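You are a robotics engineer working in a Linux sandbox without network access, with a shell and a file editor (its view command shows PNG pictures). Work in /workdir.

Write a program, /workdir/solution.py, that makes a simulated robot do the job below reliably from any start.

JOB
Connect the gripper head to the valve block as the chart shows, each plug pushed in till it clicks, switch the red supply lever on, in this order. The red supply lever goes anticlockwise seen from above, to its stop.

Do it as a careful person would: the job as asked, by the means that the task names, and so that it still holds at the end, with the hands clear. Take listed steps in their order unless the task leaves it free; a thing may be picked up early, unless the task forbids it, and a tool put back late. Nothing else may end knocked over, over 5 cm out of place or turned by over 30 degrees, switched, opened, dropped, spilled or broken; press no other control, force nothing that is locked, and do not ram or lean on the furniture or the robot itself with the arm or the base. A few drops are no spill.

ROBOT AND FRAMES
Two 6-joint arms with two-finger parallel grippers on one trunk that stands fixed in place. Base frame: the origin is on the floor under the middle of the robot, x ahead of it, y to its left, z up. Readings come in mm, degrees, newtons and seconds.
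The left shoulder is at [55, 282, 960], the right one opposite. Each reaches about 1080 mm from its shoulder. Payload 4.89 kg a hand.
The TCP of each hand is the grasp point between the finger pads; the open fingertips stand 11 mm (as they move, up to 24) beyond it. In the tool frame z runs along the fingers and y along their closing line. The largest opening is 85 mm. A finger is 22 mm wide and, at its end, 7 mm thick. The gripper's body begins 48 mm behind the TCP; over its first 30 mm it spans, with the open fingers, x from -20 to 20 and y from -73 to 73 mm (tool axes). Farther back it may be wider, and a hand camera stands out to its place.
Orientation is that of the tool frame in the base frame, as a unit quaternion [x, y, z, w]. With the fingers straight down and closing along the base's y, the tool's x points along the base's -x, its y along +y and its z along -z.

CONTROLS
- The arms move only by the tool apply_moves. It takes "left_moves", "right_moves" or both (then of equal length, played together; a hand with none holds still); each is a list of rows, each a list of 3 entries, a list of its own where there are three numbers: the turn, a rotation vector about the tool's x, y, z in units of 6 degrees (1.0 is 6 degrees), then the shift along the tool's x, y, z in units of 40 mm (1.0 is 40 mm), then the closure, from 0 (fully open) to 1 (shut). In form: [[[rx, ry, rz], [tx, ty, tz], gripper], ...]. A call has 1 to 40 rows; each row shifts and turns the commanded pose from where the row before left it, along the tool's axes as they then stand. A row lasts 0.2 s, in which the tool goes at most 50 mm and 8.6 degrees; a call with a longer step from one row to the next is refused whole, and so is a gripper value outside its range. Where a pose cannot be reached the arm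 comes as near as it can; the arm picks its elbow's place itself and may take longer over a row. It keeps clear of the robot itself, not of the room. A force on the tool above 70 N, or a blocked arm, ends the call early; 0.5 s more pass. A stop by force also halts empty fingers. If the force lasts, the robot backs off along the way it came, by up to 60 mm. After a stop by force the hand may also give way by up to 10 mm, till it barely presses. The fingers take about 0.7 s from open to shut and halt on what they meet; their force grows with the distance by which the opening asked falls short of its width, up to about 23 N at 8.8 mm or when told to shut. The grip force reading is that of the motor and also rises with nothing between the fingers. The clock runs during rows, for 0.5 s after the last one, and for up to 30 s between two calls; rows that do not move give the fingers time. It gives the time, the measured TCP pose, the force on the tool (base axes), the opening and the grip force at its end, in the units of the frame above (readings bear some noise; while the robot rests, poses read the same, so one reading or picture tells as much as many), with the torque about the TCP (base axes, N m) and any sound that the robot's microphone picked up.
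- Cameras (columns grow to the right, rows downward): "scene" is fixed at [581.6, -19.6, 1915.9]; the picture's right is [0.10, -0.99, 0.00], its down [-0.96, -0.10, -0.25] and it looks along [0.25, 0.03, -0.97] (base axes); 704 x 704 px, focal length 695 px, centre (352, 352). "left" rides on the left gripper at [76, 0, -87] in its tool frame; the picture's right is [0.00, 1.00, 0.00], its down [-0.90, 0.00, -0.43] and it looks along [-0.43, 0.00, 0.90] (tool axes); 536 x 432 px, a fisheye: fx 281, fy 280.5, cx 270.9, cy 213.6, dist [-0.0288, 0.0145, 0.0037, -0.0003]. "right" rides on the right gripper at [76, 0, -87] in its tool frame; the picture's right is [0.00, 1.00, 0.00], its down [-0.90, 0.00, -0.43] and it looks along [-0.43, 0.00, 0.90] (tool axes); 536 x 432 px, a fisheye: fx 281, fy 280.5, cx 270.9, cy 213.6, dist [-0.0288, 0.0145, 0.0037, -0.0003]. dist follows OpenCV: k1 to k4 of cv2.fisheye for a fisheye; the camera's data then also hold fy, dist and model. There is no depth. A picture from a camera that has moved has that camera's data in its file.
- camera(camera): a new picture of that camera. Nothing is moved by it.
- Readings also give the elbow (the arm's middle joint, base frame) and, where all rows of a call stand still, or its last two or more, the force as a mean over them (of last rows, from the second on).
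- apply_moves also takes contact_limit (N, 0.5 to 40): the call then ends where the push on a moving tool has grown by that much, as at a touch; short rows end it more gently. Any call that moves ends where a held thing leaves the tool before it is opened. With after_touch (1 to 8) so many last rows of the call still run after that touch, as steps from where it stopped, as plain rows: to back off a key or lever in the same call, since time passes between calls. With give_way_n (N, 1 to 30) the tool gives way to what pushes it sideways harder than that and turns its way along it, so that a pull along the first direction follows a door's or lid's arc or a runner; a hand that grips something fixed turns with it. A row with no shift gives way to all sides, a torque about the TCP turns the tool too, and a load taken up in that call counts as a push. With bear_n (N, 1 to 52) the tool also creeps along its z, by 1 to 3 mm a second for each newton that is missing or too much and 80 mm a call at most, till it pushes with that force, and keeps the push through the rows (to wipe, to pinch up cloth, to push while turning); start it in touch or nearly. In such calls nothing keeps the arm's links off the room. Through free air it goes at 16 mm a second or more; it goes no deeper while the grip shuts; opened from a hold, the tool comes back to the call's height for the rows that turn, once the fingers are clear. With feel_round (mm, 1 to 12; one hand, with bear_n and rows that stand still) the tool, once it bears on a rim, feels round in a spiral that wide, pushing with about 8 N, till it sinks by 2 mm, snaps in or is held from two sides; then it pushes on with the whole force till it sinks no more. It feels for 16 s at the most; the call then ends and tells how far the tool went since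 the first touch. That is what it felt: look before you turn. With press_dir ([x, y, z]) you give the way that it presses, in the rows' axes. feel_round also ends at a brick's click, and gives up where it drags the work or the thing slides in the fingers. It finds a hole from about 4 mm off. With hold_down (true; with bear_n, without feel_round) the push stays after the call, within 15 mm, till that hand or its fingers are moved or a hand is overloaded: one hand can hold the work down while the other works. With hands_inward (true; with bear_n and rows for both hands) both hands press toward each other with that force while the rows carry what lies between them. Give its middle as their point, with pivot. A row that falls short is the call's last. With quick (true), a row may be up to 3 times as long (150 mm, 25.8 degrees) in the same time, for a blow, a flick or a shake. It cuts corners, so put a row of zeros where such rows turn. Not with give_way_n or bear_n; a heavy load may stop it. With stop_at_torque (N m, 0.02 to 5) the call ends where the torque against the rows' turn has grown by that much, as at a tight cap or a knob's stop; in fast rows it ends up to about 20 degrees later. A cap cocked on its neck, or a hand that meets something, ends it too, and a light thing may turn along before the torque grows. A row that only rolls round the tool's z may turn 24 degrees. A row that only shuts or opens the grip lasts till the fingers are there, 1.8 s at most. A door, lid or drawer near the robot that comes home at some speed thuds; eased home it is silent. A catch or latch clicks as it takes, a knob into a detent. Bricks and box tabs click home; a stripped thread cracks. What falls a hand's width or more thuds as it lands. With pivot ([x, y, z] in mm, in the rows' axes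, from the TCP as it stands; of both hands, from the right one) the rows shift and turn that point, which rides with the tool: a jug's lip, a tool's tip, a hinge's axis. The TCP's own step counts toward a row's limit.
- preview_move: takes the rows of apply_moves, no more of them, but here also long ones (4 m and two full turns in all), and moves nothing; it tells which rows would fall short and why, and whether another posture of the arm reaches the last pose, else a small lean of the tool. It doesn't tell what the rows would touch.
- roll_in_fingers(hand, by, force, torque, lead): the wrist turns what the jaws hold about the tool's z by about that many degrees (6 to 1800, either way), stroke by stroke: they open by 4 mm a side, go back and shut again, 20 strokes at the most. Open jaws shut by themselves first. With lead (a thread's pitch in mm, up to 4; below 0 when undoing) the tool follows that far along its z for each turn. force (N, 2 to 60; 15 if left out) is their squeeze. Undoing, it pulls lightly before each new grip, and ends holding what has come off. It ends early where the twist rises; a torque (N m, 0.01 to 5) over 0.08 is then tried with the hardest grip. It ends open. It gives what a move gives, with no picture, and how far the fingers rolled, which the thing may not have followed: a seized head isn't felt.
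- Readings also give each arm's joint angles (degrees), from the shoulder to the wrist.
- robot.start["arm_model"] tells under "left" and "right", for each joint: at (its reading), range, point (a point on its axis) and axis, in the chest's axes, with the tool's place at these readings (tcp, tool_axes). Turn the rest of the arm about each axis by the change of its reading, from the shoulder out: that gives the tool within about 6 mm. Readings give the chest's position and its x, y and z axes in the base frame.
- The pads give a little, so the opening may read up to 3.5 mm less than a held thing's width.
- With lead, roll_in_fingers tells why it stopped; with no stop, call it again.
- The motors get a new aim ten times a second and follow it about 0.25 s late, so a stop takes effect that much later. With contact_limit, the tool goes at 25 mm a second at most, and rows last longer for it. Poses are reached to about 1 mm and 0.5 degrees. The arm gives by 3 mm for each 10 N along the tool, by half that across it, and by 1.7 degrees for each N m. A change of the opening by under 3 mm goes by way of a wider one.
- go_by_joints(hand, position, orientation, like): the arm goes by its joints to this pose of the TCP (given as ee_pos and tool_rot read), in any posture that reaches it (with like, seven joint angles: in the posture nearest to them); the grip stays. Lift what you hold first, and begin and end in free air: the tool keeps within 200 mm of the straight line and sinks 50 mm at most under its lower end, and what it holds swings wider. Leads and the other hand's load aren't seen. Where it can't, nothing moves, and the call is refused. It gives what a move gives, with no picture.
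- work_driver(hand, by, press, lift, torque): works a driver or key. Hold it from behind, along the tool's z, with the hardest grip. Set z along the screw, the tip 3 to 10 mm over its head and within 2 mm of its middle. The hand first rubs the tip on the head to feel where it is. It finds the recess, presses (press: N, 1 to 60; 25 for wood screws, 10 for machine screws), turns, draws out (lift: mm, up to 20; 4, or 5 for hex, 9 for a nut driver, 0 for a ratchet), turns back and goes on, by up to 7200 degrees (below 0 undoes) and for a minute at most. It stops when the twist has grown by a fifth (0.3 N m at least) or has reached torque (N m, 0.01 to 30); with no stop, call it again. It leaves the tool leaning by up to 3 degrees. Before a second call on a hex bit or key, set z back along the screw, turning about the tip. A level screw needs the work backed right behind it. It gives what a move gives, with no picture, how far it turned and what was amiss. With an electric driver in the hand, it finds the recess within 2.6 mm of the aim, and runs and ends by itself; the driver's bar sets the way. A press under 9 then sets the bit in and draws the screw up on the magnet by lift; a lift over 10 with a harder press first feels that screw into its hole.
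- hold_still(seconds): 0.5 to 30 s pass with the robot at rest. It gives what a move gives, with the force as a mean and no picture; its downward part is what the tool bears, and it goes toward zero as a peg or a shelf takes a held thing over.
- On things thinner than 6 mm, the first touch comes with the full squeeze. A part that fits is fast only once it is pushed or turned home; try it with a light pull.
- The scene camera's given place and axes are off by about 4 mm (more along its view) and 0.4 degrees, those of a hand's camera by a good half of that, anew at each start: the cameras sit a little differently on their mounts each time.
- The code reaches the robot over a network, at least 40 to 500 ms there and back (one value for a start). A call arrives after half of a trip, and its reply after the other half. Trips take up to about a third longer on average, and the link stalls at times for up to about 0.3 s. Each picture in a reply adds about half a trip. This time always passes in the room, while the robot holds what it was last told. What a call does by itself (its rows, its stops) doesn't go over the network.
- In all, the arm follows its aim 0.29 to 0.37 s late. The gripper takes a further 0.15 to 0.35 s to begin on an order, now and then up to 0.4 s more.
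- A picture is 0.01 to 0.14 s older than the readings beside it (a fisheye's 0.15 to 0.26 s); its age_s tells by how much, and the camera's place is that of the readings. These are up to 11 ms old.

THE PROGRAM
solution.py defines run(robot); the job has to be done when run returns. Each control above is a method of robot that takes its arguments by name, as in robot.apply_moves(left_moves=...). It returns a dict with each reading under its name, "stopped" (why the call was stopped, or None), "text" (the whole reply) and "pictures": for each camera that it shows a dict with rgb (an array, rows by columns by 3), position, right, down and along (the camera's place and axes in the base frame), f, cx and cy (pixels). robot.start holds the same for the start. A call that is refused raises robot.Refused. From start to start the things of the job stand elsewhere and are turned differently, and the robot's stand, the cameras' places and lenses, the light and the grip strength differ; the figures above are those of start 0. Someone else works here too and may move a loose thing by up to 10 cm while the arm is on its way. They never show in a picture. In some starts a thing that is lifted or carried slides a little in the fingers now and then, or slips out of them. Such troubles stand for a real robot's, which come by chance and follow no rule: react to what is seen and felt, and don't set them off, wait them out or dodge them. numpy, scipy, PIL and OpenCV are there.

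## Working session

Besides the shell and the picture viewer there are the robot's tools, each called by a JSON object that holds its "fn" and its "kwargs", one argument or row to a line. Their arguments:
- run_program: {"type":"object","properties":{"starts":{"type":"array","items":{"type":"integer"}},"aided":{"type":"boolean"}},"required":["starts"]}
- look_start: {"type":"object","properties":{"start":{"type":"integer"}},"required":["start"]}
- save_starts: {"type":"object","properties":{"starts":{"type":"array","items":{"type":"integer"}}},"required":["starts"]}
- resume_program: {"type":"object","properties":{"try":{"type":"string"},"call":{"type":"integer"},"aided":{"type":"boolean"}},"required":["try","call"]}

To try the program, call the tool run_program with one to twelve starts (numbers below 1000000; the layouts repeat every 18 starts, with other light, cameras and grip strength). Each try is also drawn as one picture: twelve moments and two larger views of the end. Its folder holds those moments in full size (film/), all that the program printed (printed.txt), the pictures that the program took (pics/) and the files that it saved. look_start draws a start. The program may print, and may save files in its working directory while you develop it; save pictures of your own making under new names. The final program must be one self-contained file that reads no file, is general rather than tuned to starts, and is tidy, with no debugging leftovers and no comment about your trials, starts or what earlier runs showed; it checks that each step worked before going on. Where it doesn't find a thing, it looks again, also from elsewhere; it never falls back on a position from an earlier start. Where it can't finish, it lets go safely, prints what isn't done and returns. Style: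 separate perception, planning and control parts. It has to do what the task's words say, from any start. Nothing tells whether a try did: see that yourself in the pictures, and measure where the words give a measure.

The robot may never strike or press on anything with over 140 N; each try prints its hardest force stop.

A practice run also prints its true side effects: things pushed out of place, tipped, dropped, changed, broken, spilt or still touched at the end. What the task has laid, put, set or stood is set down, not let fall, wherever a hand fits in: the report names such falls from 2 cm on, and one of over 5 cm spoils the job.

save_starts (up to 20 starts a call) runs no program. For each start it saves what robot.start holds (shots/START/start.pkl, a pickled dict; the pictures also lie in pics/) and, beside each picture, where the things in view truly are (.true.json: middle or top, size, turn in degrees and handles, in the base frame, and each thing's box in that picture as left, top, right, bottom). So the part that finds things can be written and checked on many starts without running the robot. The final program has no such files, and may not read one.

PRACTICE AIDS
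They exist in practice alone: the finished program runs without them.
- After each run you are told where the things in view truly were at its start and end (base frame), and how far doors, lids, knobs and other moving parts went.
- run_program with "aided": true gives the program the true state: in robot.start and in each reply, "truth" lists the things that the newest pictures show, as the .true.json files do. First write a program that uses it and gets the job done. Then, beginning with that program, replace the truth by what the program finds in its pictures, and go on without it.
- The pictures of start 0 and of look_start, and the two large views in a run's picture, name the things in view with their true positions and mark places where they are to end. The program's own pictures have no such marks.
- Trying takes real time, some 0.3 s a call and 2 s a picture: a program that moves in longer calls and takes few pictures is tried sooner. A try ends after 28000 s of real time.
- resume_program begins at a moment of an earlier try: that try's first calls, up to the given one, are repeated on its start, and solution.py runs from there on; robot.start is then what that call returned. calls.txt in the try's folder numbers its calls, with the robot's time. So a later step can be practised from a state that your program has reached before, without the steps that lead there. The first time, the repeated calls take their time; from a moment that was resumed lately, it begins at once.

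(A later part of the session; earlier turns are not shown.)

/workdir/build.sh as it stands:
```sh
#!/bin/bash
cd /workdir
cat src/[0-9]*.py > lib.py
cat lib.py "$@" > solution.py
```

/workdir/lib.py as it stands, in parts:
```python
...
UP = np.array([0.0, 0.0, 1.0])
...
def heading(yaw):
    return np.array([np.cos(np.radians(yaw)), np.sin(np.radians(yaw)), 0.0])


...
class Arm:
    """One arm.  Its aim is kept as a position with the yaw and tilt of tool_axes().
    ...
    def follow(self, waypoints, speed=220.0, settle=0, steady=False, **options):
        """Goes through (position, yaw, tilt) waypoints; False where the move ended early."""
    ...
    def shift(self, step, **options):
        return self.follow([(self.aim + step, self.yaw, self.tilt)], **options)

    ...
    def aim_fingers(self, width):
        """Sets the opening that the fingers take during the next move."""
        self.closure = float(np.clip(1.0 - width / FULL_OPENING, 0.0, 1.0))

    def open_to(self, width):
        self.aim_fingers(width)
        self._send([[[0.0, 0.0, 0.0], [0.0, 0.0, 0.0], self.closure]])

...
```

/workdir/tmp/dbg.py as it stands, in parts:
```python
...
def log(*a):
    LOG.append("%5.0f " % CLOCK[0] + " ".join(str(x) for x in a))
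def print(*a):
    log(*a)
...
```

View /workdir/tmp/z1.png

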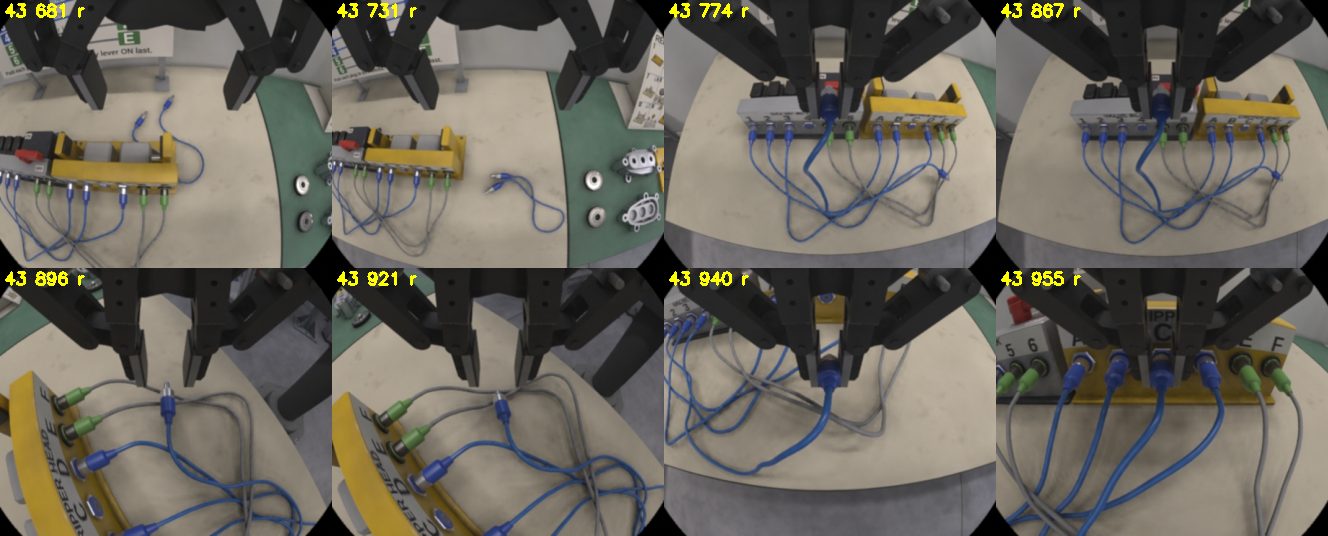

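```bash
cd /workdir; cat src/22_leads.py; sed -n 1,75p src/10_geometry.py
```

```text
@dataclass(eq=False)
class Plug:
    """A plug lying on the table: its middle and heading in the bench frame."""
    kind: str
    centre: np.ndarray
    yaw: float
    misfit: float = 0.0
    since: int = 0
    seen: int = 0

    def along(self, offset):
        return self.centre + offset * heading(self.yaw)

    def distance(self, points):
        """How far points on the table are from the axis of the plug's barrel."""
        local = (points - self.centre) @ turned(self.yaw)
        return np.hypot(local[:, 0] - np.clip(local[:, 0], BODY_REAR, COLLAR_FRONT), local[:, 1])

    def matches(self, other):
        return self.kind == other.kind and np.linalg.norm(self.along(-6.0) - other.along(-6.0)) < 11.0


def clear_of_hand(view, points, opening):
    """Whether a hand camera sees these points past its own fingers."""
    rays = (points - view.position) @ view.axes @ CAMERA_AXES_IN_TOOL.T
    steps = (FINGER_HALF_WIDTH + 2.0 - CAMERA_IN_TOOL[0]) / np.minimum(rays[..., 0], -1e-6)
    y, z = np.abs(steps * rays[..., 1]), CAMERA_IN_TOOL[2] + steps * rays[..., 2]
    tip = FINGER_REACH + 4.0 - 11.0 * (opening / FULL_OPENING) ** 2
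    finger = (z < tip) & (y > 0.36 * opening) & (y < opening / 2 + 14.0 + 1.1 * np.maximum(tip - 20.0 - z, 0.0))
    return ~finger & (z > -35.0)


def plug_outline(points, eye, kind, blur):
    """Soft masks of a plug's coloured parts and of all of it, as seen from an eye at points in its own frame."""
    rays = points - eye
    lean, skew = rays[:, 0] / rays[:, 2], rays[:, 1] / rays[:, 2]
    along, across = eye[0] - eye[2] * lean, eye[1] - eye[2] * skew
    stretch = np.sqrt(1.0 + skew ** 2)
    miss = np.abs(across) / stretch
    nearest = along - lean * across * skew / stretch ** 2
    end_blur = blur * np.sqrt(1.0 + (lean / stretch) ** 2)

    def soft(inside):
        return 0.5 + 0.5 * np.tanh(inside)

    def cylinder(rear, front, radius):
        chord = lean * np.sqrt(np.maximum(radius ** 2 - miss ** 2, 0.0)) / stretch
        ends = soft((nearest + np.abs(chord) - rear) / end_blur) * soft((front - nearest + np.abs(chord)) / end_blur)
        return soft((radius - miss) / blur) * ends, soft((BODY_FRONT - nearest - chord) / end_blur)

    barrel, on_body = cylinder(BODY_REAR, COLLAR_FRONT, PLUG_RADIUS)
    relief = cylinder(PLUG_TAIL, BODY_REAR, RELIEF_RADIUS)[0]
    pin = cylinder(COLLAR_FRONT, PLUG_TIP, PIN_RADIUS[kind])[0]
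    coloured = np.maximum(barrel * on_body, relief * (1.0 - barrel * (1.0 - on_body)))
    return coloured, np.maximum(np.maximum(barrel, relief), pin)


def mismatch(seen, expected):
    return np.sum((seen - expected) ** 2) / (np.sum(seen ** 2) + np.sum(expected ** 2) + 1e-6)


class TopView:
    """A hand camera's picture laid out flat at one height, on a grid of bench points."""

    def __init__(self, view, bench, middle, half, step, opening=FULL_OPENING, boxes=FIXED_BOXES, z=PLUG_RADIUS):
        self.step, self.z = step, z
        self.corner = np.asarray(middle[:2], float) - half
        span = np.arange(0.0, 2 * half + step / 2, step)
        self.points = grid(self.corner[0] + span, self.corner[1] + span, [z])[:, :, 0]
        self.eye = bench.local(view.position)
        world = bench.world(self.points)
        colours = Colours(view)
        rows, columns = np.indices(colours.light.shape)
        lit = (np.hypot(columns - view.centre[0], rows - view.centre[1]) < 0.98 * view.focal[0]).astype(np.float32)
        self.seen = (view.sample(lit, world) > 0.99) & clear_of_hand(view, world, opening) & ~hidden_by(boxes, self.eye, self.points)
        self.body = {kind: view.sample(mask, world) * self.seen for kind, mask in colours.body.items()}
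        layers = view.sample(colours.layers, world)
        self.contrast = (layers - self._ground(layers)) * self.seen[..., None]
        self.thing = ramp(np.linalg.norm(self.contrast * [1.0, 1.5, 1.5], axis=-1), 0.07, 0.2)

    def _ground(self, layers):
        """The colours of the surface under the leads."""
        skip = max(int(round(3.0 / self.step)), 1)
        nearest = ndimage.distance_transform_edt(~self.seen[::skip, ::skip], return_distances=False, return_indices=True)
        coarse = np.clip((layers[::skip, ::skip][tuple(nearest)] - [3.0, 0, 0]) * 90 + [0, 128, 128], 0, 255)
        ground = (cv2.medianBlur(coarse.round().astype(np.uint8), 15).astype(np.float32) - [0, 128, 128]) / 90 + [3.0, 0, 0]
        return cv2.resize(ground.astype(np.float32), None, fx=skip, fy=skip)[:layers.shape[0], :layers.shape[1]]

    def at(self, image, points):
        cells = np.moveaxis((np.asarray(points)[..., :2] - self.corner) / self.step, -1, 0)
        return ndimage.map_coordinates(image.astype(np.float32, copy=False), cells, order=1)

    def apparent(self, point):
        """Where a point at another height shows in this view."""
        return self.eye + (point - self.eye) * (self.z - self.eye[2]) / (point[2] - self.eye[2])

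    def _fit(self, kind, spot, guesses):
        """The plugs round a spot, fitted from the best of some guesses.  A guess gives (x, y, yaw) for each plug."""
        near = self.seen & (np.linalg.norm(self.points - spot, axis=-1) < 36.0)
        points, body, thing = self.points[near], self.body[kind][near], self.thing[near]
        blur = 0.6 + np.linalg.norm(spot - self.eye) / 350.0

        def posed(x):
            return [Plug(kind, np.r_[pose[:2], self.z], wrap(pose[2])) for pose in np.reshape(x, (-1, 3))]

        def outline(x):
            return np.max([plug_outline((points - plug.centre) @ turned(plug.yaw), (self.eye - plug.centre) @ turned(plug.yaw), kind, blur)
                           for plug in posed(x)], axis=0)

        def misses(x):
            coloured, whole = outline(x)
            return np.r_[body - coloured, 0.7 * whole * (1.0 - thing), 0.25 * (1.0 - whole) * thing]

        starts = []
        for x in sorted(guesses, key=lambda x: np.sum(misses(x) ** 2)):
            if len(starts) < 2 * len(x) // 3 and all(np.abs(wrap(x - other)[2::3]).max() > 100.0 for other in starts):
                starts.append(x)
        fit = min((least_squares(misses, x, x_scale=np.resize([1, 1, 4], len(x)), max_nfev=12) for x in starts), key=lambda f: f.cost)
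        plugs, coloured = posed(fit.x), outline(fit.x)[0]
        body = body * np.any([np.linalg.norm(points - plug.along(-4.0), axis=1) < 19.0 for plug in plugs], axis=0)
        for plug in plugs:
            plug.misfit = mismatch(body, coloured) if np.sum(coloured) * self.step ** 2 > 150.0 * len(plugs) else 1.0
        return plugs

    def _guess(self, spot, yaw):
        lean = (spot - self.eye) / (spot - self.eye)[2]
        return np.r_[spot[:2] + (6.0 + 2.0 * lean @ heading(yaw)) * heading(yaw)[:2], yaw]

    def fit_plug(self, kind, spot, yaws=range(0, 360, 20)):
        """The plug whose coloured body shows at this spot."""
        return self._fit(kind, spot, [self._guess(spot, yaw) for yaw in yaws])[0]

    def fit_pair(self, kind, spot):
        """Two plugs whose bodies touch near this spot; none where too little of their colour shows."""
        body = self.body[kind] * (np.linalg.norm(self.points - spot, axis=-1) < 30.0)
        if body.sum() * self.step ** 2 < 460.0:
            return []
        spot = np.average(self.points, axis=(0, 1), weights=np.dstack([body] * 3))
        offsets = [(7.5 * heading(yaw + 90.0) + stagger * heading(yaw), yaw) for yaw in range(0, 360, 24) for stagger in (-6.0, 0.0, 6.0)]
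        return self._fit(kind, spot, [np.r_[self._guess(spot + offset, yaw), self._guess(spot - offset, yaw + turn)]
                                      for offset, yaw in offsets for turn in (0.0, 180.0)])

    def plugs(self):
        found = []
        for kind in (AIR, SENSOR):
            blob = cv2.GaussianBlur(self.body[kind], (0, 0), 3.5 / self.step)
            peaks = (blob > 0.55) & (blob == ndimage.maximum_filter(blob, int(13 / self.step)))
            for spot in self.points[peaks & (edge_distance(self.points) > -60.0)]:
                plug = self.fit_plug(kind, spot)
                pair = self.fit_pair(kind, spot) if plug.misfit > 0.05 else []
                found += pair if pair and pair[0].misfit < min(0.65 * plug.misfit, 0.1) else [plug]
        found.sort(key=lambda plug: plug.misfit)
        return [plug for k, plug in enumerate(found) if plug.misfit < 0.2 and not any(plug.matches(p) for p in found[:k])]


class Table:
    """What is known to lie on the table, pieced together from top views."""

    STEP = 2.0

    def __init__(self):
        self.corner = TABLE_LOW - 60.0
        self.points = grid(*(np.arange(low - 60.0, high + 60.0, self.STEP) for low, high in zip(TABLE_LOW, TABLE_HIGH)), [PLUG_RADIUS])[:, :, 0]
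        self.clutter = np.full(self.points.shape[:2], 0.06, np.float32)
        self.plugs = []
        self.clock = self.disturbed = 0

    def disturb(self):
        self.disturbed = self.clock

    def fresh(self):
        """The plugs that were seen since a lead was last moved."""
        return [plug for plug in self.plugs if plug.seen > self.disturbed]

    def update(self, top):
        """Takes in a view.  A plug keeps the time since which it has lain as it does."""
        self.clock += 1
        margin = ndimage.distance_transform_edt(np.pad(top.seen, 1))[1:-1, 1:-1] * top.step
        margin *= np.linalg.norm(top.points - top.eye, axis=-1) < 1.6 * top.eye[2]
        shown = top.at(margin, self.points) > 3.0
        self.clutter[shown] = top.at(top.thing, self.points[shown]) * (edge_distance(self.points[shown]) > 6.0)
        found = [plug for plug in top.plugs() if top.at(margin, [plug.along(-6.0)])[0] > 3.0]
        for plug in found:
            plug.since = min((old.since for old in self.plugs if old.matches(plug)), default=self.clock)
            plug.seen = self.clock
        self.plugs = found + [old for old in self.plugs if top.at(margin, [old.centre])[0] < 15.0
                              and not any(old.matches(plug) for plug in found)]
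        return found

    def clutter_at(self, points, blur=0.0):
        clutter = cv2.GaussianBlur(self.clutter, (0, 0), blur / self.STEP) if blur else self.clutter
        cells = np.moveaxis((points[..., :2] - self.corner) / self.STEP, -1, 0)
        return ndimage.map_coordinates(clutter, cells, order=1)

    def crowding(self, plug):
        """How much of the ground beside and ahead of a plug's pin is taken up by other things."""
        around = grid(np.arange(12.0, 47.0, 2.0), np.arange(-20.0, 21.0, 2.0), [0.0]).reshape(-1, 3)
        around = around[(around[:, 0] > PLUG_TIP + 8.0) | (np.abs(around[:, 1]) > 11.0)]
        return self.clutter_at(plug.centre + around @ turned(plug.yaw).T).mean()


@dataclass
class Seat:
    """How a plug sits in the fingers, against how it was expected to."""
    shift: np.ndarray
    pitch: float
    doubt: float


def seat_in_hand(view, kind, middle, axes, with_pin):
    """Fits the held plug about its expected middle and axes, or gives None.

    The coloured body gives the shift.  The pitch needs the pin, with the table or air lines behind it.
    """
    colours = Colours(view)
    eye = (view.position - middle) @ axes
    onward = np.array([eye[2], 0.0, -eye[0]]) / np.hypot(eye[0], eye[2])
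    tip = PLUG_TIP * onward[0] + 3.0
    ahead, across = grid(np.arange(-27.0, tip + 11.0, 0.5), np.arange(-8.5, 8.6, 0.5)).reshape(-1, 2).T
    points = np.outer(ahead, onward) + np.outer(across, [0.0, 1.0, 0.0])

    def sample(image):
        return view.sample(image, (points @ axes.T + middle)[None])[0]

    body, layers = sample(colours.body[kind]) * (ahead < 12.0), sample(colours.layers)

    def outline(pose):
        shift, turn = np.r_[pose[:2], 0.0], Rotation.from_euler("y", -pose[2], degrees=True).as_matrix()
        return plug_outline((points - shift) @ turn, (eye - shift) @ turn, kind, 0.7)

    def best(misses, guesses):
        return min((least_squares(misses, guess, x_scale=[1, 1, 3], max_nfev=15) for guess in guesses), key=lambda fit: fit.cost).x

    pose = best(lambda pose: np.r_[body - outline(pose)[0], 0.5 * pose[0], pose[1], 10.0 * pose[2]], [np.zeros(3)])
    doubt = 0.0
    if with_pin:
        gap = (np.abs(across - pose[1]) < 5.0) & (ahead > 0.0)
        blue = ramp(colours.blueness, 0.4, 0.6)
        line, halo = (sample(mask) * (ahead > pose[0] + 10.0) for mask in (blue, cv2.dilate(blue, np.ones((5, 5)))))
        bare = gap & (ahead > tip) & (halo < 0.1)
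        ground = np.median(layers[bare & (layers[:, 0] >= np.median(layers[bare, 0]))], axis=0) if bare.any() else np.zeros(3)
        thing = ramp(np.linalg.norm((layers - ground) * [1.0, 1.5, 1.5], axis=-1), 0.1, 0.27) * (1.0 - line)
        weight = (1.0 - halo + line)[gap]

        def misses(pose):
            coloured, whole = outline(pose)
            return np.r_[body - coloured, 1.5 * weight * (thing - whole)[gap], 0.5 * pose[0], 0.1 * pose[2]]

        pose = best(misses, [pose + [0.0, 0.0, pitch] for pitch in (-8.0, 8.0)])
        doubt = np.mean((weight * (thing - outline(pose)[1])[gap]) ** 2)
    if mismatch(body, outline(pose)[0]) > 0.3:
        return None
    return Seat(np.r_[pose[:2], 0.0], pose[2], doubt)
"""Hook a gripper head up to a valve block as the chart shows, then switch the supply on.

Lengths are in mm, angles in degrees, forces in N.  The "bench" frame has its origin on the
table top between the two blocks, in the plane of the port mouths; x points into the ports,
y to the left and z up.
"""
import copy
import itertools
from dataclasses import dataclass

import cv2
import numpy as np
from scipy import ndimage
from scipy.optimize import least_squares, linear_sum_assignment, minimize
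from scipy.spatial.transform import Rotation

# ======================================================================================
# Shapes of the parts
# ======================================================================================

AIR, SENSOR = "air line", "sensor lead"
VALVE_PORTS, HEAD_PORTS = "123456", "ABCDEF"
BLOCK_PORTS = {"left": VALVE_PORTS, "right": HEAD_PORTS}
PORT_Y = dict(zip(VALVE_PORTS + HEAD_PORTS, np.r_[195:24:-34, -25:-196:-34].astype(float)))
PORT_KIND = dict(zip(VALVE_PORTS + HEAD_PORTS, ([AIR] * 4 + [SENSOR] * 2) * 2))
PORT_Z = 45.0
BAR_Z = 86.0
LEVER_PIVOT = np.array([30.0, 52.0, 108.0])

# Boxes in the bench frame, as (low corner, high corner).
BLOCK_BOXES = [((-4, -219, 0), (104, 219, 5)), ((2, -213, 0), (34, 213, 87)),
               ((34, -205, 0), (90, 208, 94)), ((85, 40, 0), (112, 75, 70)),
               ((18, 5, 86), (42, 70, 117))]
CHART_BOXES = [((212, -228, 115), (300, 228, 400)), ((228, 170, 0), (280, 215, 120)),
               ((228, -215, 0), (280, -170, 120))]
FIXED_BOXES = BLOCK_BOXES + CHART_BOXES
WALL_BOX = ((340, -1500, -500), (500, 1500, 1500))
TABLE_LOW, TABLE_HIGH = np.array([-216.0, -447.0]), np.array([336.0, 440.0])
CHART_FOOT, CHART_LEAN = np.array([215.0, 0.0, 120.0]), 14.0

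# Along a plug's axis, from its middle: strain relief, coloured body, collar, pin.
PLUG_TAIL, BODY_REAR, BODY_FRONT, COLLAR_FRONT, PLUG_TIP = -24.0, -14.0, 2.0, 11.0, 24.0
PLUG_RADIUS, RELIEF_RADIUS = 7.0, 3.2
PIN_RADIUS = {AIR: 2.9, SENSOR: 4.0}
SEATED_DEPTH = 12.0
LEAD_LENGTH = 410.0

FINGER_REACH, FINGER_HALF_WIDTH, FINGER_THICKNESS, FULL_OPENING = 24.0, 11.0, 7.0, 85.0
CAMERA_IN_TOOL = np.array([76.0, 0.0, -87.0])
CAMERA_AXES_IN_TOOL = np.array([[0.0, -0.903, -0.43], [1.0, 0.0, 0.0], [0.0, -0.43, 0.903]])
UP = np.array([0.0, 0.0, 1.0])


# ======================================================================================
# Geometry
# ======================================================================================

def wrap(angle):
    return (angle + 180.0) % 360.0 - 180.0


def heading(yaw):
    return np.array([np.cos(np.radians(yaw)), np.sin(np.radians(yaw)), 0.0])


def bearing(vector):
    return np.degrees(np.arctan2(vector[1], vector[0]))


def turned(yaw):
    return np.column_stack([heading(yaw), heading(yaw + 90.0), UP])


def tool_axes(yaw, tilt):
    """Fingers down, swung forward by tilt; the camera looks along yaw."""
```

```bash
cd /workdir; cat > tmp/lays.py <<'E'
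import re,glob,sys,numpy as np
PY=dict(zip("123456ABCDEF",[195,161,127,93,59,25,-25,-59,-93,-127,-161,-195]))
rows=[]
for f in sorted(sum((glob.glob(f'/workdir/runs/{p}*/log.txt') for p in sys.argv[1:]),[])):
    n=0;k=0
    for l in open(f):
        l=re.sub(r'np.float\d+|array','',l); l=re.sub(r' +',' ',l).strip()
        if 'is home' in l: n+=1
        m=re.search(r'LEAD (\w) (\w).*tilt (\d+)',l)
        if m: port,side,tilt=m[1],m[2],int(m[3]);k=0
        m=re.search(r'laid \[ ?(\S+) (\S+) .*?\] (.*)',l)
        if m:
            x,y=float(m[1]),float(m[2]); v=re.findall(r'-?\d+\.?\d*|None',m[3])
            off=(float(v[0]),float(v[1]),float(v[3])) if v[0]!='None' else None
            c=float(v[-1]) if v[-1]!='None' else 99
            rows.append((f.split('/')[-2],n//2,k,port,side,tilt,x,y,off,c)); k+=1
import collections
g=collections.defaultdict(list)
for r in rows:
    if r[2]==0: g[(r[1],'outer' if abs(r[7])>=280 else 'rim' if abs(r[7])>=200 else 'mid')].append(r)
for key in sorted(g):
    c=np.array([r[9] for r in g[key]]); print(key,len(c),'ok<3: %.2f'%(c<3).mean(),'<1: %.2f'%(c<1).mean())
print()
for sgn in (1,-1):
  for lo,hi in ((150,230),(230,280),(280,340)):
    o=np.array([(r[8][0],r[8][1]*np.sign(PY[r[3]]-r[7])) for r in rows if r[8] and np.sign(r[7]-PY[r[3]])==sgn and lo<=abs(r[7]-PY[r[3]])<hi])
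    if len(o): print(sgn,lo,hi,len(o),np.percentile(o[:,0],[5,25,50,75,95]).round(),np.percentile(o[:,1],[5,25,50,75,95]).round())
print([ (r[3],r[4],r[6],r[7],r[8],r[9]) for r in rows if abs(r[7])>=280][:40])
E
python tmp/lays.py 017 018 022
```

```text
(0, 'mid') 56 ok<3: 0.80 <1: 0.77
(0, 'outer') 46 ok<3: 0.80 <1: 0.48
(0, 'rim') 23 ok<3: 0.57 <1: 0.30
(1, 'mid') 10 ok<3: 0.70 <1: 0.40
(1, 'rim') 2 ok<3: 0.50 <1: 0.50
(2, 'mid') 3 ok<3: 0.33 <1: 0.33
(2, 'outer') 5 ok<3: 0.80 <1: 0.60
(2, 'rim') 4 ok<3: 0.75 <1: 0.50
(3, 'mid') 1 ok<3: 1.00 <1: 1.00
(3, 'outer') 6 ok<3: 0.83 <1: 0.67
(3, 'rim') 5 ok<3: 0.60 <1: 0.60
(4, 'mid') 3 ok<3: 0.33 <1: 0.33
(4, 'outer') 5 ok<3: 0.40 <1: 0.20
(4, 'rim') 4 ok<3: 0.75 <1: 0.50
(5, 'mid') 1 ok<3: 0.00 <1: 0.00
(5, 'outer') 4 ok<3: 0.25 <1: 0.25
(5, 'rim') 7 ok<3: 0.43 <1: 0.43

1 150 230 48 [-15.  -6.   6.  14.  62.] [  8.  28.  33.  68. 140.]
1 230 280 49 [-33. -11.  -1.  11.  38.] [11. 28. 36. 45. 83.]
1 280 340 26 [-11.  -5.   3.  12.  49.] [ 17.  30.  34.  44. 124.]
-1 150 230 29 [-15.  -4.   3.  16.  36.] [-10.  27.  32.  44. 107.]
-1 230 280 31 [-33.  -9.   2.  14.  55.] [ 17.  32.  46.  73. 114.]
-1 280 340 53 [-27.  -8.  -3.  10.  41.] [ 20.  32.  42.  63. 136.]
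[('3', 'l', -85.0, 330.0, (-0.2, 9.7, 95.0), 0.3), ('4', 'l', -115.0, 330.0, (13.9, -29.1, 68.0), 1.4), ('6', 'r', -85.0, -285.0, (-12.9, 71.8, -67.0), 2.0), ('4', 'l', -65.0, 300.0, (5.9, -6.1, 57.0), 0.4), ('A', 'r', -65.0, -330.0, (-12.3, 148.6, -25.0), 4.9), ('A', 'r', -65.0, -330.0, (-7.9, 134.7, -27.0), 2.1), ('4', 'l', -75.0, 345.0, (2.9, -36.6, 68.0), 0.0), ('D', 'r', -65.0, -330.0, (4.0, -11.2, -68.0), 0.1), ('B', 'r', -65.0, -330.0, None, 99), ('B', 'r', -65.0, -330.0, (5.5, 31.4, -68.0), 0.1), ('4', 'l', -95.0, 315.0, (5.4, -31.7, 55.0), 1.4), ('A', 'r', -65.0, -330.0, (16.7, 54.5, -68.0), 1.1), ('A', 'r', -65.0, -330.0, (9.1, 36.8, -62.0), 2.2), ('A', 'r', -65.0, -330.0, (-14.9, 37.6, -67.0), 0.2), ('6', 'r', -85.0, -285.0, (-1.4, 66.7, -78.0), 2.6), ('4', 'l', -65.0, 330.0, (-21.0, -22.1, 44.0), 1.9), ('4', 'l', -65.0, 330.0, None, 99), ('4', 'l', -75.0, 345.0, (2.4, -29.5, 63.0), 1.8), ('A', 'r', -65.0, -330.0, (-5.0, 20.9, -73.0), 0.1), ('6', 'r', -85.0, -285.0, None, 99), ('6', 'r', -85.0, -285.0, (-11.3, 58.7, -68.0), 0.1), ('4', 'l', -105.0, 330.0, (11.5, -36.0, 69.0), 0.6), ('B', 'r', -65.0, -330.0, (-3.2, 32.7, -71.0), 0.0), ('A', 'l', -85.0, 285.0, (19.6, -34.2, 45.0), 2.8), ('6', 'r', -85.0, 285.0, (-5.8, -51.7, 71.0), 0.5), ('4', 'l', -65.0, 330.0, (-19.3, -45.3, 23.0), 2.0), ('3', 'r', -65.0, 330.0, (-16.3, -73.0, -131.0), 1.5), ('6', 'r', -85.0, -285.0, (-5.2, 36.0, -74.0), 0.5), ('C', 'r', -65.0, -300.0, (-14.5, 25.4, -67.0), 0.2), ('3', 'l', -75.0, 330.0, (13.2, -30.9, 114.0), 1.4), ('6', 'r', -85.0, -285.0, (-6.3, 86.9, 103.0), 5.9), ('6', 'r', -85.0, -285.0, (-2.4, 50.9, 103.0), 2.4), ('4', 'l', -95.0, 330.0, (2.3, -33.6, 74.0), 0.3), ('6', 'r', -85.0, -285.0, (-70.4, 127.9, -173.0), 5.4), ('6', 'r', -85.0, -285.0, (-6.2, 35.8, -71.0), 0.0),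 ('6', 'r', -85.0, -285.0, (-13.3, 42.3, -71.0), 0.0), ('4', 'l', -85.0, 300.0, (6.3, -45.9, 64.0), 1.1), ('3', 'l', -65.0, 330.0, (12.5, -23.2, 54.0), 0.0), ('6', 'r', -85.0, -285.0, (0.0, 70.7, -72.0), 2.8), ('D', 'r', -65.0, -330.0, (-9.7, 44.3, -57.0), 0.4)]
```

```bash
cd /workdir; cat > tmp/ends.py <<'E'
import re,glob,sys,numpy as np
PY=dict(zip("123456ABCDEF",[195,161,127,93,59,25,-25,-59,-93,-127,-161,-195]))
rows=[]
for f in sorted(sum((glob.glob(f'/workdir/runs/{p}*/log.txt') for p in sys.argv[1:]),[])):
    L=[re.sub(r' +',' ',re.sub(r'np.float\d+|array','',l)).strip() for l in open(f)]
    laid=None
    for i,l in enumerate(L):
        m=re.search(r'LEAD (\w) (\w)',l)
        if m: port=m[1]; laid=None
        m=re.search(r'laid \[ ?(\S+) (\S+) .*?\] (.*)',l)
        if m:
            v=re.findall(r'-?\d+\.?\d*|None',m[3])
            laid=(float(m[1])+float(v[0]),float(m[2])+float(v[1]),float(v[3]),float(v[-1]) if v[-1]!='None' else 99) if v[0]!='None' else (np.nan,)*3+(99,)
        if laid and (re.search(r'END |DRAG',l) or "free end" in l):
            m=re.search(r'END (\w) (\w)\w+ \[ ?(\S+) (\S+).*yaw (\S+) tilt (\d+) twist (\S+) cost (\S+)',l)
            out=[];cr=0;dbt=0
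            for l2 in L[i+1:]:
                c=re.search(r'crowding (\S+)',l2)
                if c: cr=float(c[1])
                c=re.search(r'gauge .*, \(?([\d.]+)\)+ [\d.]+$',l2)
                if c: dbt=max(dbt,float(c[1]))
                if 'Trouble' in l2: out=l2[:70]; break
                if 'Port' in l2: out='ok'; break
            span=np.hypot(laid[0]+40,laid[1]-PY[port])
            if m: rows.append((f.split('/')[-2],port,laid,span,np.hypot(float(m[3])-laid[0],float(m[4])-laid[1]),float(m[8]),cr,dbt,out))
            else: rows.append((f.split('/')[-2],port,laid,span,np.nan,99,0,0,'DRAG'))
            laid=None
print(len(rows),'shift pct',np.nanpercentile([r[4] for r in rows],[50,75,90,97]).round())
for r in rows:
    if r[8]!='ok' or r[5]>2.5 or r[6]>0.03 or r[7]>0.04 or r[4]>40: print(r[0][1:].replace('_start','/'),r[1],'laid(%.0f,%.0f,%.0f) c%.1f span %.0f'%(*r[2],r[3]),'mv %.0f c%.1f cr%.2f d%.2f'%r[4:8],r[8])
E
python tmp/ends.py 017 018 022
```

```text
184 shift pct [12. 19. 35. 48.]
17/12 B laid(-107,139,78) c4.0 span 209 mv 43 c3.4 cr0.33 d0.00 ok
17/13 A laid(-73,-195,-27) c2.1 span 173 mv 9 c1.3 cr0.13 d0.00 727 Trouble: the right arm's move ended early: stopped in row 2 (right
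17/14 B laid(-126,184,112) c0.2 span 257 mv 46 c0.4 cr0.10 d0.01 ok
17/14 A laid(-105,-187,-74) c1.2 span 174 mv 95 c5.4 cr0.00 d0.01 ok
17/17 A laid(-56,-293,-62) c2.2 span 269 mv 30 c3.7 cr0.16 d0.00 ok
17/4 C laid(-112,189,72) c1.8 span 291 mv 10 c4.4 cr0.06 d0.00 ok
17/4 6 laid(-165,-124,-83) c2.8 span 194 mv 26 c2.1 cr0.04 d0.00 ok
17/6 F laid(-114,-137,77) c0.1 span 94 mv 57 c3.6 cr0.00 d0.01 ok
17/6 6 laid(-86,-218,-78) c2.6 span 248 mv 11 c1.5 cr0.00 d0.04 ok
17/6 B laid(-103,212,81) c0.3 span 279 mv 10 c1.9 cr0.17 d0.00 ok
18/18 2 laid(-94,-1,-64) c0.4 span 170 mv 45 c0.2 cr0.00 d0.00 ok
18/18 B laid(-108,115,94) c0.1 span 187 mv 35 c0.1 cr0.00 d0.01 378 Trouble: the plug in port 1 didn't click
18/18 4 laid(-73,316,63) c1.8 span 225 mv 15 c2.6 cr0.00 d0.01 ok
18/20 6 laid(-91,233,71) c0.5 span 214 mv 6 c0.0 cr0.00 d0.09 ok
18/20 4 laid(-84,285,23) c2.0 span 197 mv 15 c0.3 cr0.00 d0.14 ok
18/21 A laid(-127,180,71) c1.0 span 222 mv 15 c3.9 cr0.06 d0.00 ok
18/21 C laid(-102,193,71) c4.6 span 293 mv 6 c5.4 cr0.00 d0.01 ok
18/23 3 laid(-62,299,114) c1.4 span 173 mv 10 c0.6 cr0.00 d0.08 ok
18/25 B laid(-111,109,65) c1.7 span 183 mv 32 c3.7 cr0.00 d0.01 ok
18/26 1 laid(-99,-110,-85) c2.7 span 310 mv 22 c2.9 cr0.22 d0.00 235 Trouble: the right arm's move ended early: stopped in row 5 (right
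18/26 4 laid(-79,254,64) c1.1 span 166 mv 110 c0.1 cr0.00 d0.01 ok
18/27 6 laid(-85,-214,-72) c2.8 span 243 mv 10 c0.9 cr0.00 d0.06 ok
18/29 3 laid(-79,284,70) c0.7 span 162 mv 7 c0.0 cr0.00 d0.00 731 Trouble: the plug has slipped out of the fingers
18/35 6 laid(nan,nan,nan) c99.0 span nan mv nan c3.3 cr0.11 d0.12 1335 Trouble: the plug has slid too far in the fingers
22/36 2 laid(-86,3,-63) c0.2 span 165 mv 48 c0.9 cr0.00 d0.00 ok
22/36 C laid(-89,88,-119) c2.1 span 188 mv 15 c4.0 cr0.02 d0.00 ok
22/36 B laid(-122,123,68) c0.2 span 200 mv 20 c1.1 cr0.10 d0.01 ok
22/36 6 laid(-23,-239,7) c8.1 span 264 mv nan c99.0 cr0.00 d0.00 DRAG
22/37 5 laid(-106,-73,-60) c2.3 span 147 mv 50 c0.2 cr0.00 d0.00 ok
22/37 B laid(-78,-250,-67) c2.2 span 195 mv 43 c1.5 cr0.00 d0.01 ok
22/37 6 laid(-96,-245,-70) c0.5 span 276 mv 14 c1.2 cr0.00 d0.05 ok
22/39 6 laid(-81,-250,-74) c1.6 span 278 mv 19 c2.8 cr0.00 d0.02 ok
22/39 C laid(-119,180,75) c3.1 span 284 mv 4 c4.0 cr0.10 d0.01 ok
22/40 B laid(-106,186,81) c0.5 span 254 mv 42 c0.1 cr0.00 d0.01 ok
22/40 C laid(-123,168,75) c0.7 span 274 mv 11 c2.8 cr0.15 d0.04 ok
22/42 F laid(-79,-154,59) c0.2 span 57 mv nan c99.0 cr0.00 d0.00 DRAG
22/42 6 laid(-120,171,80) c2.6 span 166 mv 2 c3.4 cr0.00 d0.00 ok
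22/42 A laid(nan,nan,nan) c99.0 span nan mv nan c99.0 cr0.00 d0.00 DRAG
22/43 6 laid(-122,-192,-62) c2.3 span 232 mv 16 c3.0 cr0.04 d0.00 ok
22/43 4 laid(-90,-180,-127) c8.5 span 277 mv 26 c5.7 cr0.04 d0.00 900 Trouble: the fingers met something above the table
22/48 6 laid(-162,-139,-95) c0.7 span 204 mv 9 c1.5 cr0.07 d0.01 ok
22/49 B laid(-86,-238,-91) c2.4 span 185 mv 45 c0.8 cr0.00 d0.04 ok
22/50 B laid(-113,193,107) c0.1 span 262 mv 57 c0.5 cr0.04 d0.01 ok
22/50 6 laid(-143,-187,-75) c0.2 span 236 mv 25 c0.7 cr0.00 d0.05 ok
22/50 A laid(-107,-191,-75) c0.3 span 179 mv 48 c0.5 cr0.00 d0.01 ok
22/51 6 laid(-124,-165,-67) c2.1 span 208 mv 4 c1.7 cr0.07 d0.00 265 Trouble: the right arm's move ended early: stopped in row 7 (right
22/53 A laid(-114,168,64) c0.7 span 206 mv 22 c3.2 cr0.14 d0.01 ok
22/53 6 laid(-36,163,137) c99.0 span 138 mv nan c99.0 cr0.00 d0.00 DRAG
```

```bash
cd /workdir; cat > tmp/hook.py <<'E'


np.set_printoptions(precision=1, suppress=True, linewidth=200)
CLOCK, VIEWS = [0.0], []
def log(*a): pass
def run(robot):
    st = dict(robot.start)
    class K:
        def nearest(self, p, *a): return p
    globals()['Kinematics'] = lambda *a: K()
    arm = Arm(robot, 'left')
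    arm.closure = 1.0
    print(arm.position, arm.width, arm.yaw, arm.tilt)
    n = [0]
    def shot():
        v = robot.camera(camera='left')['pictures']['left']['rgb'][::-1, ::-1]
        cv2.imwrite('h%d.png' % n[0], v[:, :, ::-1]); n[0] += 1
    shot()
    arm.open_to(24.0)
    z0 = arm.aim[2]
    for k in range(5):
        ok = arm.follow([(np.r_[arm.aim[:2], 1000.0], arm.yaw, arm.tilt)], speed=25.0, contact_limit=5.0)
        print('up', ok, arm.position, arm.force); shot()
        if ok: break
        arm.shift(-30 * UP, speed=25, contact_limit=5.0)
        if k == 0: arm.open_to(0.0)
        if k == 1: arm.open_to(60.0)
        if k == 2: arm.shift(-40 * heading(arm.yaw), speed=25, contact_limit=5.0)
        if k == 3: arm.follow([(arm.aim, arm.yaw + 60, arm.tilt)], contact_limit=5.0)
        print('  then', arm.position, arm.force); shot()
    arm.aim_fingers(85.0)
    ok = arm.shift(np.array([0, 60, 40.0]), speed=25.0, contact_limit=5.0); print(ok, arm.force); shot()
E
./build.sh tmp/hook.py
```

```text
(no output)
```

{"fn": "resume_program", "kwargs": {
  "try": "022_start42",
  "call": 98
}}

```text
start 42: the program ran to its end; ended at 220 s after 7 calls; force stops 0; side effects: none; picture: runs/023_start42/film.png
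truly, at the start (base frame, mm): blue air line middle [652.0, 404.0, 731.0]; air coupling middle [804.0, 381.0, 737.0], turned -104.0 degrees; air coupling middle [728.0, 368.0, 737.0], turned -104.0 degrees; blue air line middle [750.0, 299.0, 733.0]; air coupling middle [899.0, 338.0, 737.0], turned -80.0 degrees; air coupling middle [836.0, 295.0, 737.0], turned -80.0 degrees; blue air line middle [836.0, 212.0, 733.0]; air coupling middle [971.0, 269.0, 737.0], turned -58.0 degrees; air coupling middle [928.0, 206.0, 737.0], turned -58.0 degrees; blue air line middle [808.0, -290.0, 734.0]; air coupling middle [892.0, -265.0, 737.0], turned -87.0 degrees; air coupling middle [959.0, -292.0, 737.0], turned -81.0 degrees; grey sensor lead middle [874.0, -337.0, 734.0]; sensor plug middle [964.0, -357.0, 737.0], turned -113.0 degrees; sensor plug middle [1003.0, -407.0, 737.0], turned -106.0 degrees; grey sensor lead middle [791.0, -471.0, 733.0]
truly, at the end (base frame, mm): blue air line middle [652.0, 404.0, 731.0]; air coupling middle [804.0, 381.0, 737.0], turned -104.0 degrees; air coupling middle [728.0, 368.0, 737.0], turned -104.0 degrees; blue air line middle [750.0, 299.0, 733.0]; air coupling middle [899.0, 338.0, 737.0], turned -80.0 degrees; air coupling middle [836.0, 295.0, 737.0], turned -80.0 degrees; blue air line middle [836.0, 212.0, 733.0]; air coupling middle [971.0, 269.0, 737.0], turned -58.0 degrees; air coupling middle [928.0, 206.0, 737.0], turned -58.0 degrees; blue air line middle [922.0, -380.0, 738.0]; air coupling middle [910.0, -272.0, 738.0], turned -164.0 degrees; air coupling middle [936.0, -268.0, 738.0], turned 147.0 degrees; grey sensor lead middle [687.0, 22.0, 733.0]; sensor plug middle [766.0, 51.0, 737.0], turned -79.0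 degrees; sensor plug middle [797.0, 117.0, 738.0], turned -40.0 degrees; grey sensor lead middle [791.0, -471.0, 733.0]
[793.1  30.  791.1] 0.0 -0.33291156122251664 9.755344934563057
up True [ 791.5   30.3 1000.6] [ 0.7 -0.4 -0.5]
True [0.2 0.4 0.9]
```

```bash
cd /workdir; cat src/23_trace.py; sed -n 75,135p src/10_geometry.py
```

```text
def trace(top, plug, ends=(), length=LEAD_LENGTH + 30.0, over_edge=False):
    """Follows a plug's cable by a beam search over smooth curves.

    Returns the likeliest course as far as it is in plain sight and, for each (point, yaw)
    in ends, how well the cable can be followed into it, from 0 to 1.  With over_edge,
    a course that leaves the table is preferred.
    """
    light, red, blue = np.moveaxis(top.contrast, -1, 0)
    signal = (blue - red) / 0.22 if plug.kind == AIR else -light / 0.1 - np.maximum(blue - red - 0.15, 0.0) / 0.1
    signal, seen = signal.astype(np.float32), top.seen.astype(np.float32)
    stride, bends = 4.0, np.array([-17.0, -9.0, -3.5, 0.0, 3.5, 9.0, 17.0])
    beams = np.array([[*(plug.along(PLUG_TAIL) + side * heading(plug.yaw + 90.0))[:2], plug.yaw + 180.0, 0.0]
                      for side in (-1.5, 0.0, 1.5)])
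    courses = beams[:, None, :2]
    quality = np.zeros(len(ends))
    for count in range(1, int(length / stride)):
        parents = np.repeat(np.arange(len(beams)), len(bends))
        bend = np.tile(bends, len(beams))
        yaw = beams[parents, 2] + bend
        ahead = np.column_stack([np.cos(np.radians(yaw)), np.sin(np.radians(yaw))])
        spots, across = beams[parents, :2] + stride * ahead, ahead[:, ::-1] * [-4.5, 4.5]
        middle = top.at(signal, spots)
        flank = np.maximum(np.minimum(top.at(signal, spots + across), top.at(signal, spots - across)), 0.0)
        reward = np.where(top.at(seen, spots) > 0.9, np.clip(middle - 0.7 * flank, 0.0, 1.0), 0.35)
        reward[over_edge & (edge_distance(spots) < 5.0)] = 1.3
        scores = beams[parents, 3] + reward - (bend / 22.0) ** 2
        order = np.argsort(-scores)
        cells = np.round(np.column_stack([spots / 2.0, yaw / 12.0])[order]).astype(np.int64) @ [1 << 32, 1 << 16, 1]
        keep = order[np.sort(np.unique(cells, return_index=True)[1])[:500]]
        beams = np.column_stack([spots, yaw, scores])[keep]
        courses = np.concatenate([courses[parents[keep]], beams[:, None, :2]], axis=1)
        for k, (point, end_yaw) in enumerate(ends if count * stride > 0.55 * LEAD_LENGTH else ()):
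            there = (np.linalg.norm(beams[:, :2] - point[:2], axis=1) < 6.0) & (np.abs(wrap(beams[:, 2] - end_yaw)) < 40.0)
            if there.any():
                quality[k] = max(quality[k], beams[there, 3].max() / count)
    lost = ndimage.binary_erosion(top.at(signal, courses[0]) < 0.3, np.ones(5))
    return courses[0][:np.argmax(np.r_[lost, True])], quality


def glyph_of(ink):
    """A character's ink, cut out and brought to a standard size."""
    labels = ndimage.label(ink > 0.5)[0]
    inner = labels[len(labels) // 4:-len(labels) // 4]
    if not inner.any():
        return np.zeros(16 * 16)
    stroke = labels == np.bincount(inner[inner > 0]).argmax()
    rows, columns = np.nonzero(stroke)
    ink = ink * ndimage.binary_dilation(stroke, iterations=3)
    height, middle = np.ptp(rows) + 1.0, (columns.min() + columns.max()) / 2.0
    width = max(np.ptp(columns) + 1.0, 0.6 * height)
    cut = cv2.getRectSubPix(ink.astype(np.float32), (int(width * 1.2), int(height * 1.2)), (middle, (rows.min() + rows.max()) / 2.0))
    glyph = cv2.GaussianBlur(cv2.resize(cut, (16, 16), interpolation=cv2.INTER_AREA), (0, 0), 0.7).ravel()
    return (glyph - glyph.mean()) / (np.linalg.norm(glyph - glyph.mean()) + 1e-9)


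def read_column(cells, kinds, names):
    """The names on a column of tiles, or None where they are in doubt."""
    def sample(name):
        font = cv2.FONT_HERSHEY_COMPLEX if name == "1" else cv2.FONT_HERSHEY_SIMPLEX
        return glyph_of(cv2.putText(np.zeros((96, 96), np.uint8), name, (18, 72), font, 2.2, 255, 8, cv2.LINE_AA) / 255.0)

    samples = np.array([sample(name) for name in names])
    glyphs = np.array([glyph_of(ramp(cell, np.percentile(cell, 15), np.percentile(cell, 97))) for cell in cells])
    likeness = glyphs @ samples.T - [[kind != PORT_KIND[name] for name in names] for kind in kinds]
    rows, columns = linear_sum_assignment(-likeness)
    log(likeness[rows, columns].round(2), min(likeness[a, columns[a]] + likeness[b, columns[b]] - likeness[a, columns[b]] - likeness[b, columns[a]] for a, b in itertools.combinations(rows, 2)))  #DBG
    return [names[k] for k in columns] if likeness[rows, columns].min() > 0.55 else None


def read_chart(view, bench):
    """The chart's (valve port, head port) pairs, or None where it can't be read in this view."""
    down, right = grid(np.arange(260.0, -20.0, -0.5), np.arange(260.0, -260.0, -0.5)).transpose(2, 0, 1)
    slope = np.array([np.sin(np.radians(CHART_LEAN)), 0.0, np.cos(np.radians(CHART_LEAN))])
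    points = bench.world(CHART_FOOT + down[..., None] * slope + right[..., None] * [0.0, 1.0, 0.0])
    light, red, blue = np.moveaxis(view.sample(Colours(view).layers, points), -1, 0)
    paper_red, paper_blue = np.median(red[140:420, 400:640]), np.median(blue[140:420, 400:640])
    coloured = (red < paper_red - 0.16) & (light > 0)
    boxes = []
    for (across,) in ndimage.find_objects(ndimage.label(ndimage.grey_closing(coloured.mean(axis=0), 61) > 0.35)[0]):
        filled = ndimage.label(ndimage.binary_closing(coloured[:, across].mean(axis=1) > 0.3, iterations=14))[0]
        if 50 < across.stop - across.start < 130 and filled.any():
            rows = np.flatnonzero(filled == np.bincount(filled[filled > 0]).argmax())
            boxes.append((across.start, rows[0], across.stop - across.start, len(rows)))
    if len(boxes) != 2 or abs(boxes[0][3] - boxes[1][3]) > 25 or boxes[0][3] < 200:
        return None
    columns, middles = [], []
    for (left, top, width, height), names in zip(boxes, (VALVE_PORTS, HEAD_PORTS)):
        pitch = height / len(names)
        cuts = [np.s_[int(top + (k + 0.08) * pitch):int(top + (k + 0.92) * pitch), left + width // 6:left + width - width // 6]
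                for k in range(len(names))]
        kinds = [AIR if np.percentile(blue[cut], 70) > paper_blue + 0.12 else SENSOR for cut in cuts]
        columns.append(read_column([np.exp(light[cut]) for cut in cuts], kinds, names))
        middles.append(top + (np.arange(len(names)) + 0.5) * pitch)
    if None in columns:
        return None
    across = np.linspace(boxes[0][0] + boxes[0][2], boxes[1][0], 60)
    darkest = ndimage.minimum_filter1d(light, 13, axis=0)
    lines = [[ndimage.map_coordinates(darkest, [np.linspace(a, b, 60), across], order=1).mean() for b in middles[1]] for a in middles[0]]
    pairs = [(columns[0][a], columns[1][b]) for a, b in zip(*linear_sum_assignment(lines))]
    return pairs if all(PORT_KIND[a] == PORT_KIND[b] for a, b in pairs) else None
    """Fingers down, swung forward by tilt; the camera looks along yaw."""
    c, s = np.cos(np.radians(tilt)), np.sin(np.radians(tilt))
    return turned(yaw) @ np.array([[-c, 0.0, s], [0.0, 1.0, 0.0], [-s, 0.0, -c]])


def grid(*axes):
    return np.stack(np.meshgrid(*axes, indexing="ij"), axis=-1).astype(float)


def box_distance(points, boxes):
    gaps = [np.maximum(np.maximum(np.subtract(low, points), points - np.array(high)), 0.0)
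            for low, high in boxes]
    return np.min([np.linalg.norm(gap, axis=-1) for gap in gaps], axis=0)


def hidden_by(boxes, eye, points):
    """Whether the line from the eye to each point passes through one of the boxes."""
    hidden = np.zeros(points.shape[:-1], bool)
    inverse = 1.0 / (points - eye + 1e-9)
    for low, high in boxes:
        a, b = (np.array(low) - eye) * inverse, (np.array(high) - eye) * inverse
        enter, leave = np.minimum(a, b).max(axis=-1), np.maximum(a, b).min(axis=-1)
        hidden |= (enter < leave) & (enter < 1.0) & (leave > 0.0)
    return hidden


def edge_distance(points):
    """How far bench points lie inside the table's edge."""
    return np.minimum(points[..., :2] - TABLE_LOW, TABLE_HIGH - points[..., :2]).min(axis=-1)


def side_of(point):
    return "left" if point[1] > 0 else "right"


def seated_tail(name):
    return np.array([PLUG_TAIL - SEATED_DEPTH, PORT_Y[name], PORT_Z])


def seated_boxes(names):
    return [(seated_tail(n) - [0, 9, 9], (0, PORT_Y[n] + 9, PORT_Z + 9)) for n in names]


@dataclass
class Bench:
    origin: np.ndarray
    yaw: float

    def world(self, points):
        return np.asarray(points, float) @ turned(self.yaw).T + self.origin

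    def local(self, points):
        return (np.asarray(points, float) - self.origin) @ turned(self.yaw)

    def port(self, name):
        return self.world([0.0, PORT_Y[name], PORT_Z])

    @property
    def table_z(self):
        return self.origin[2]
```

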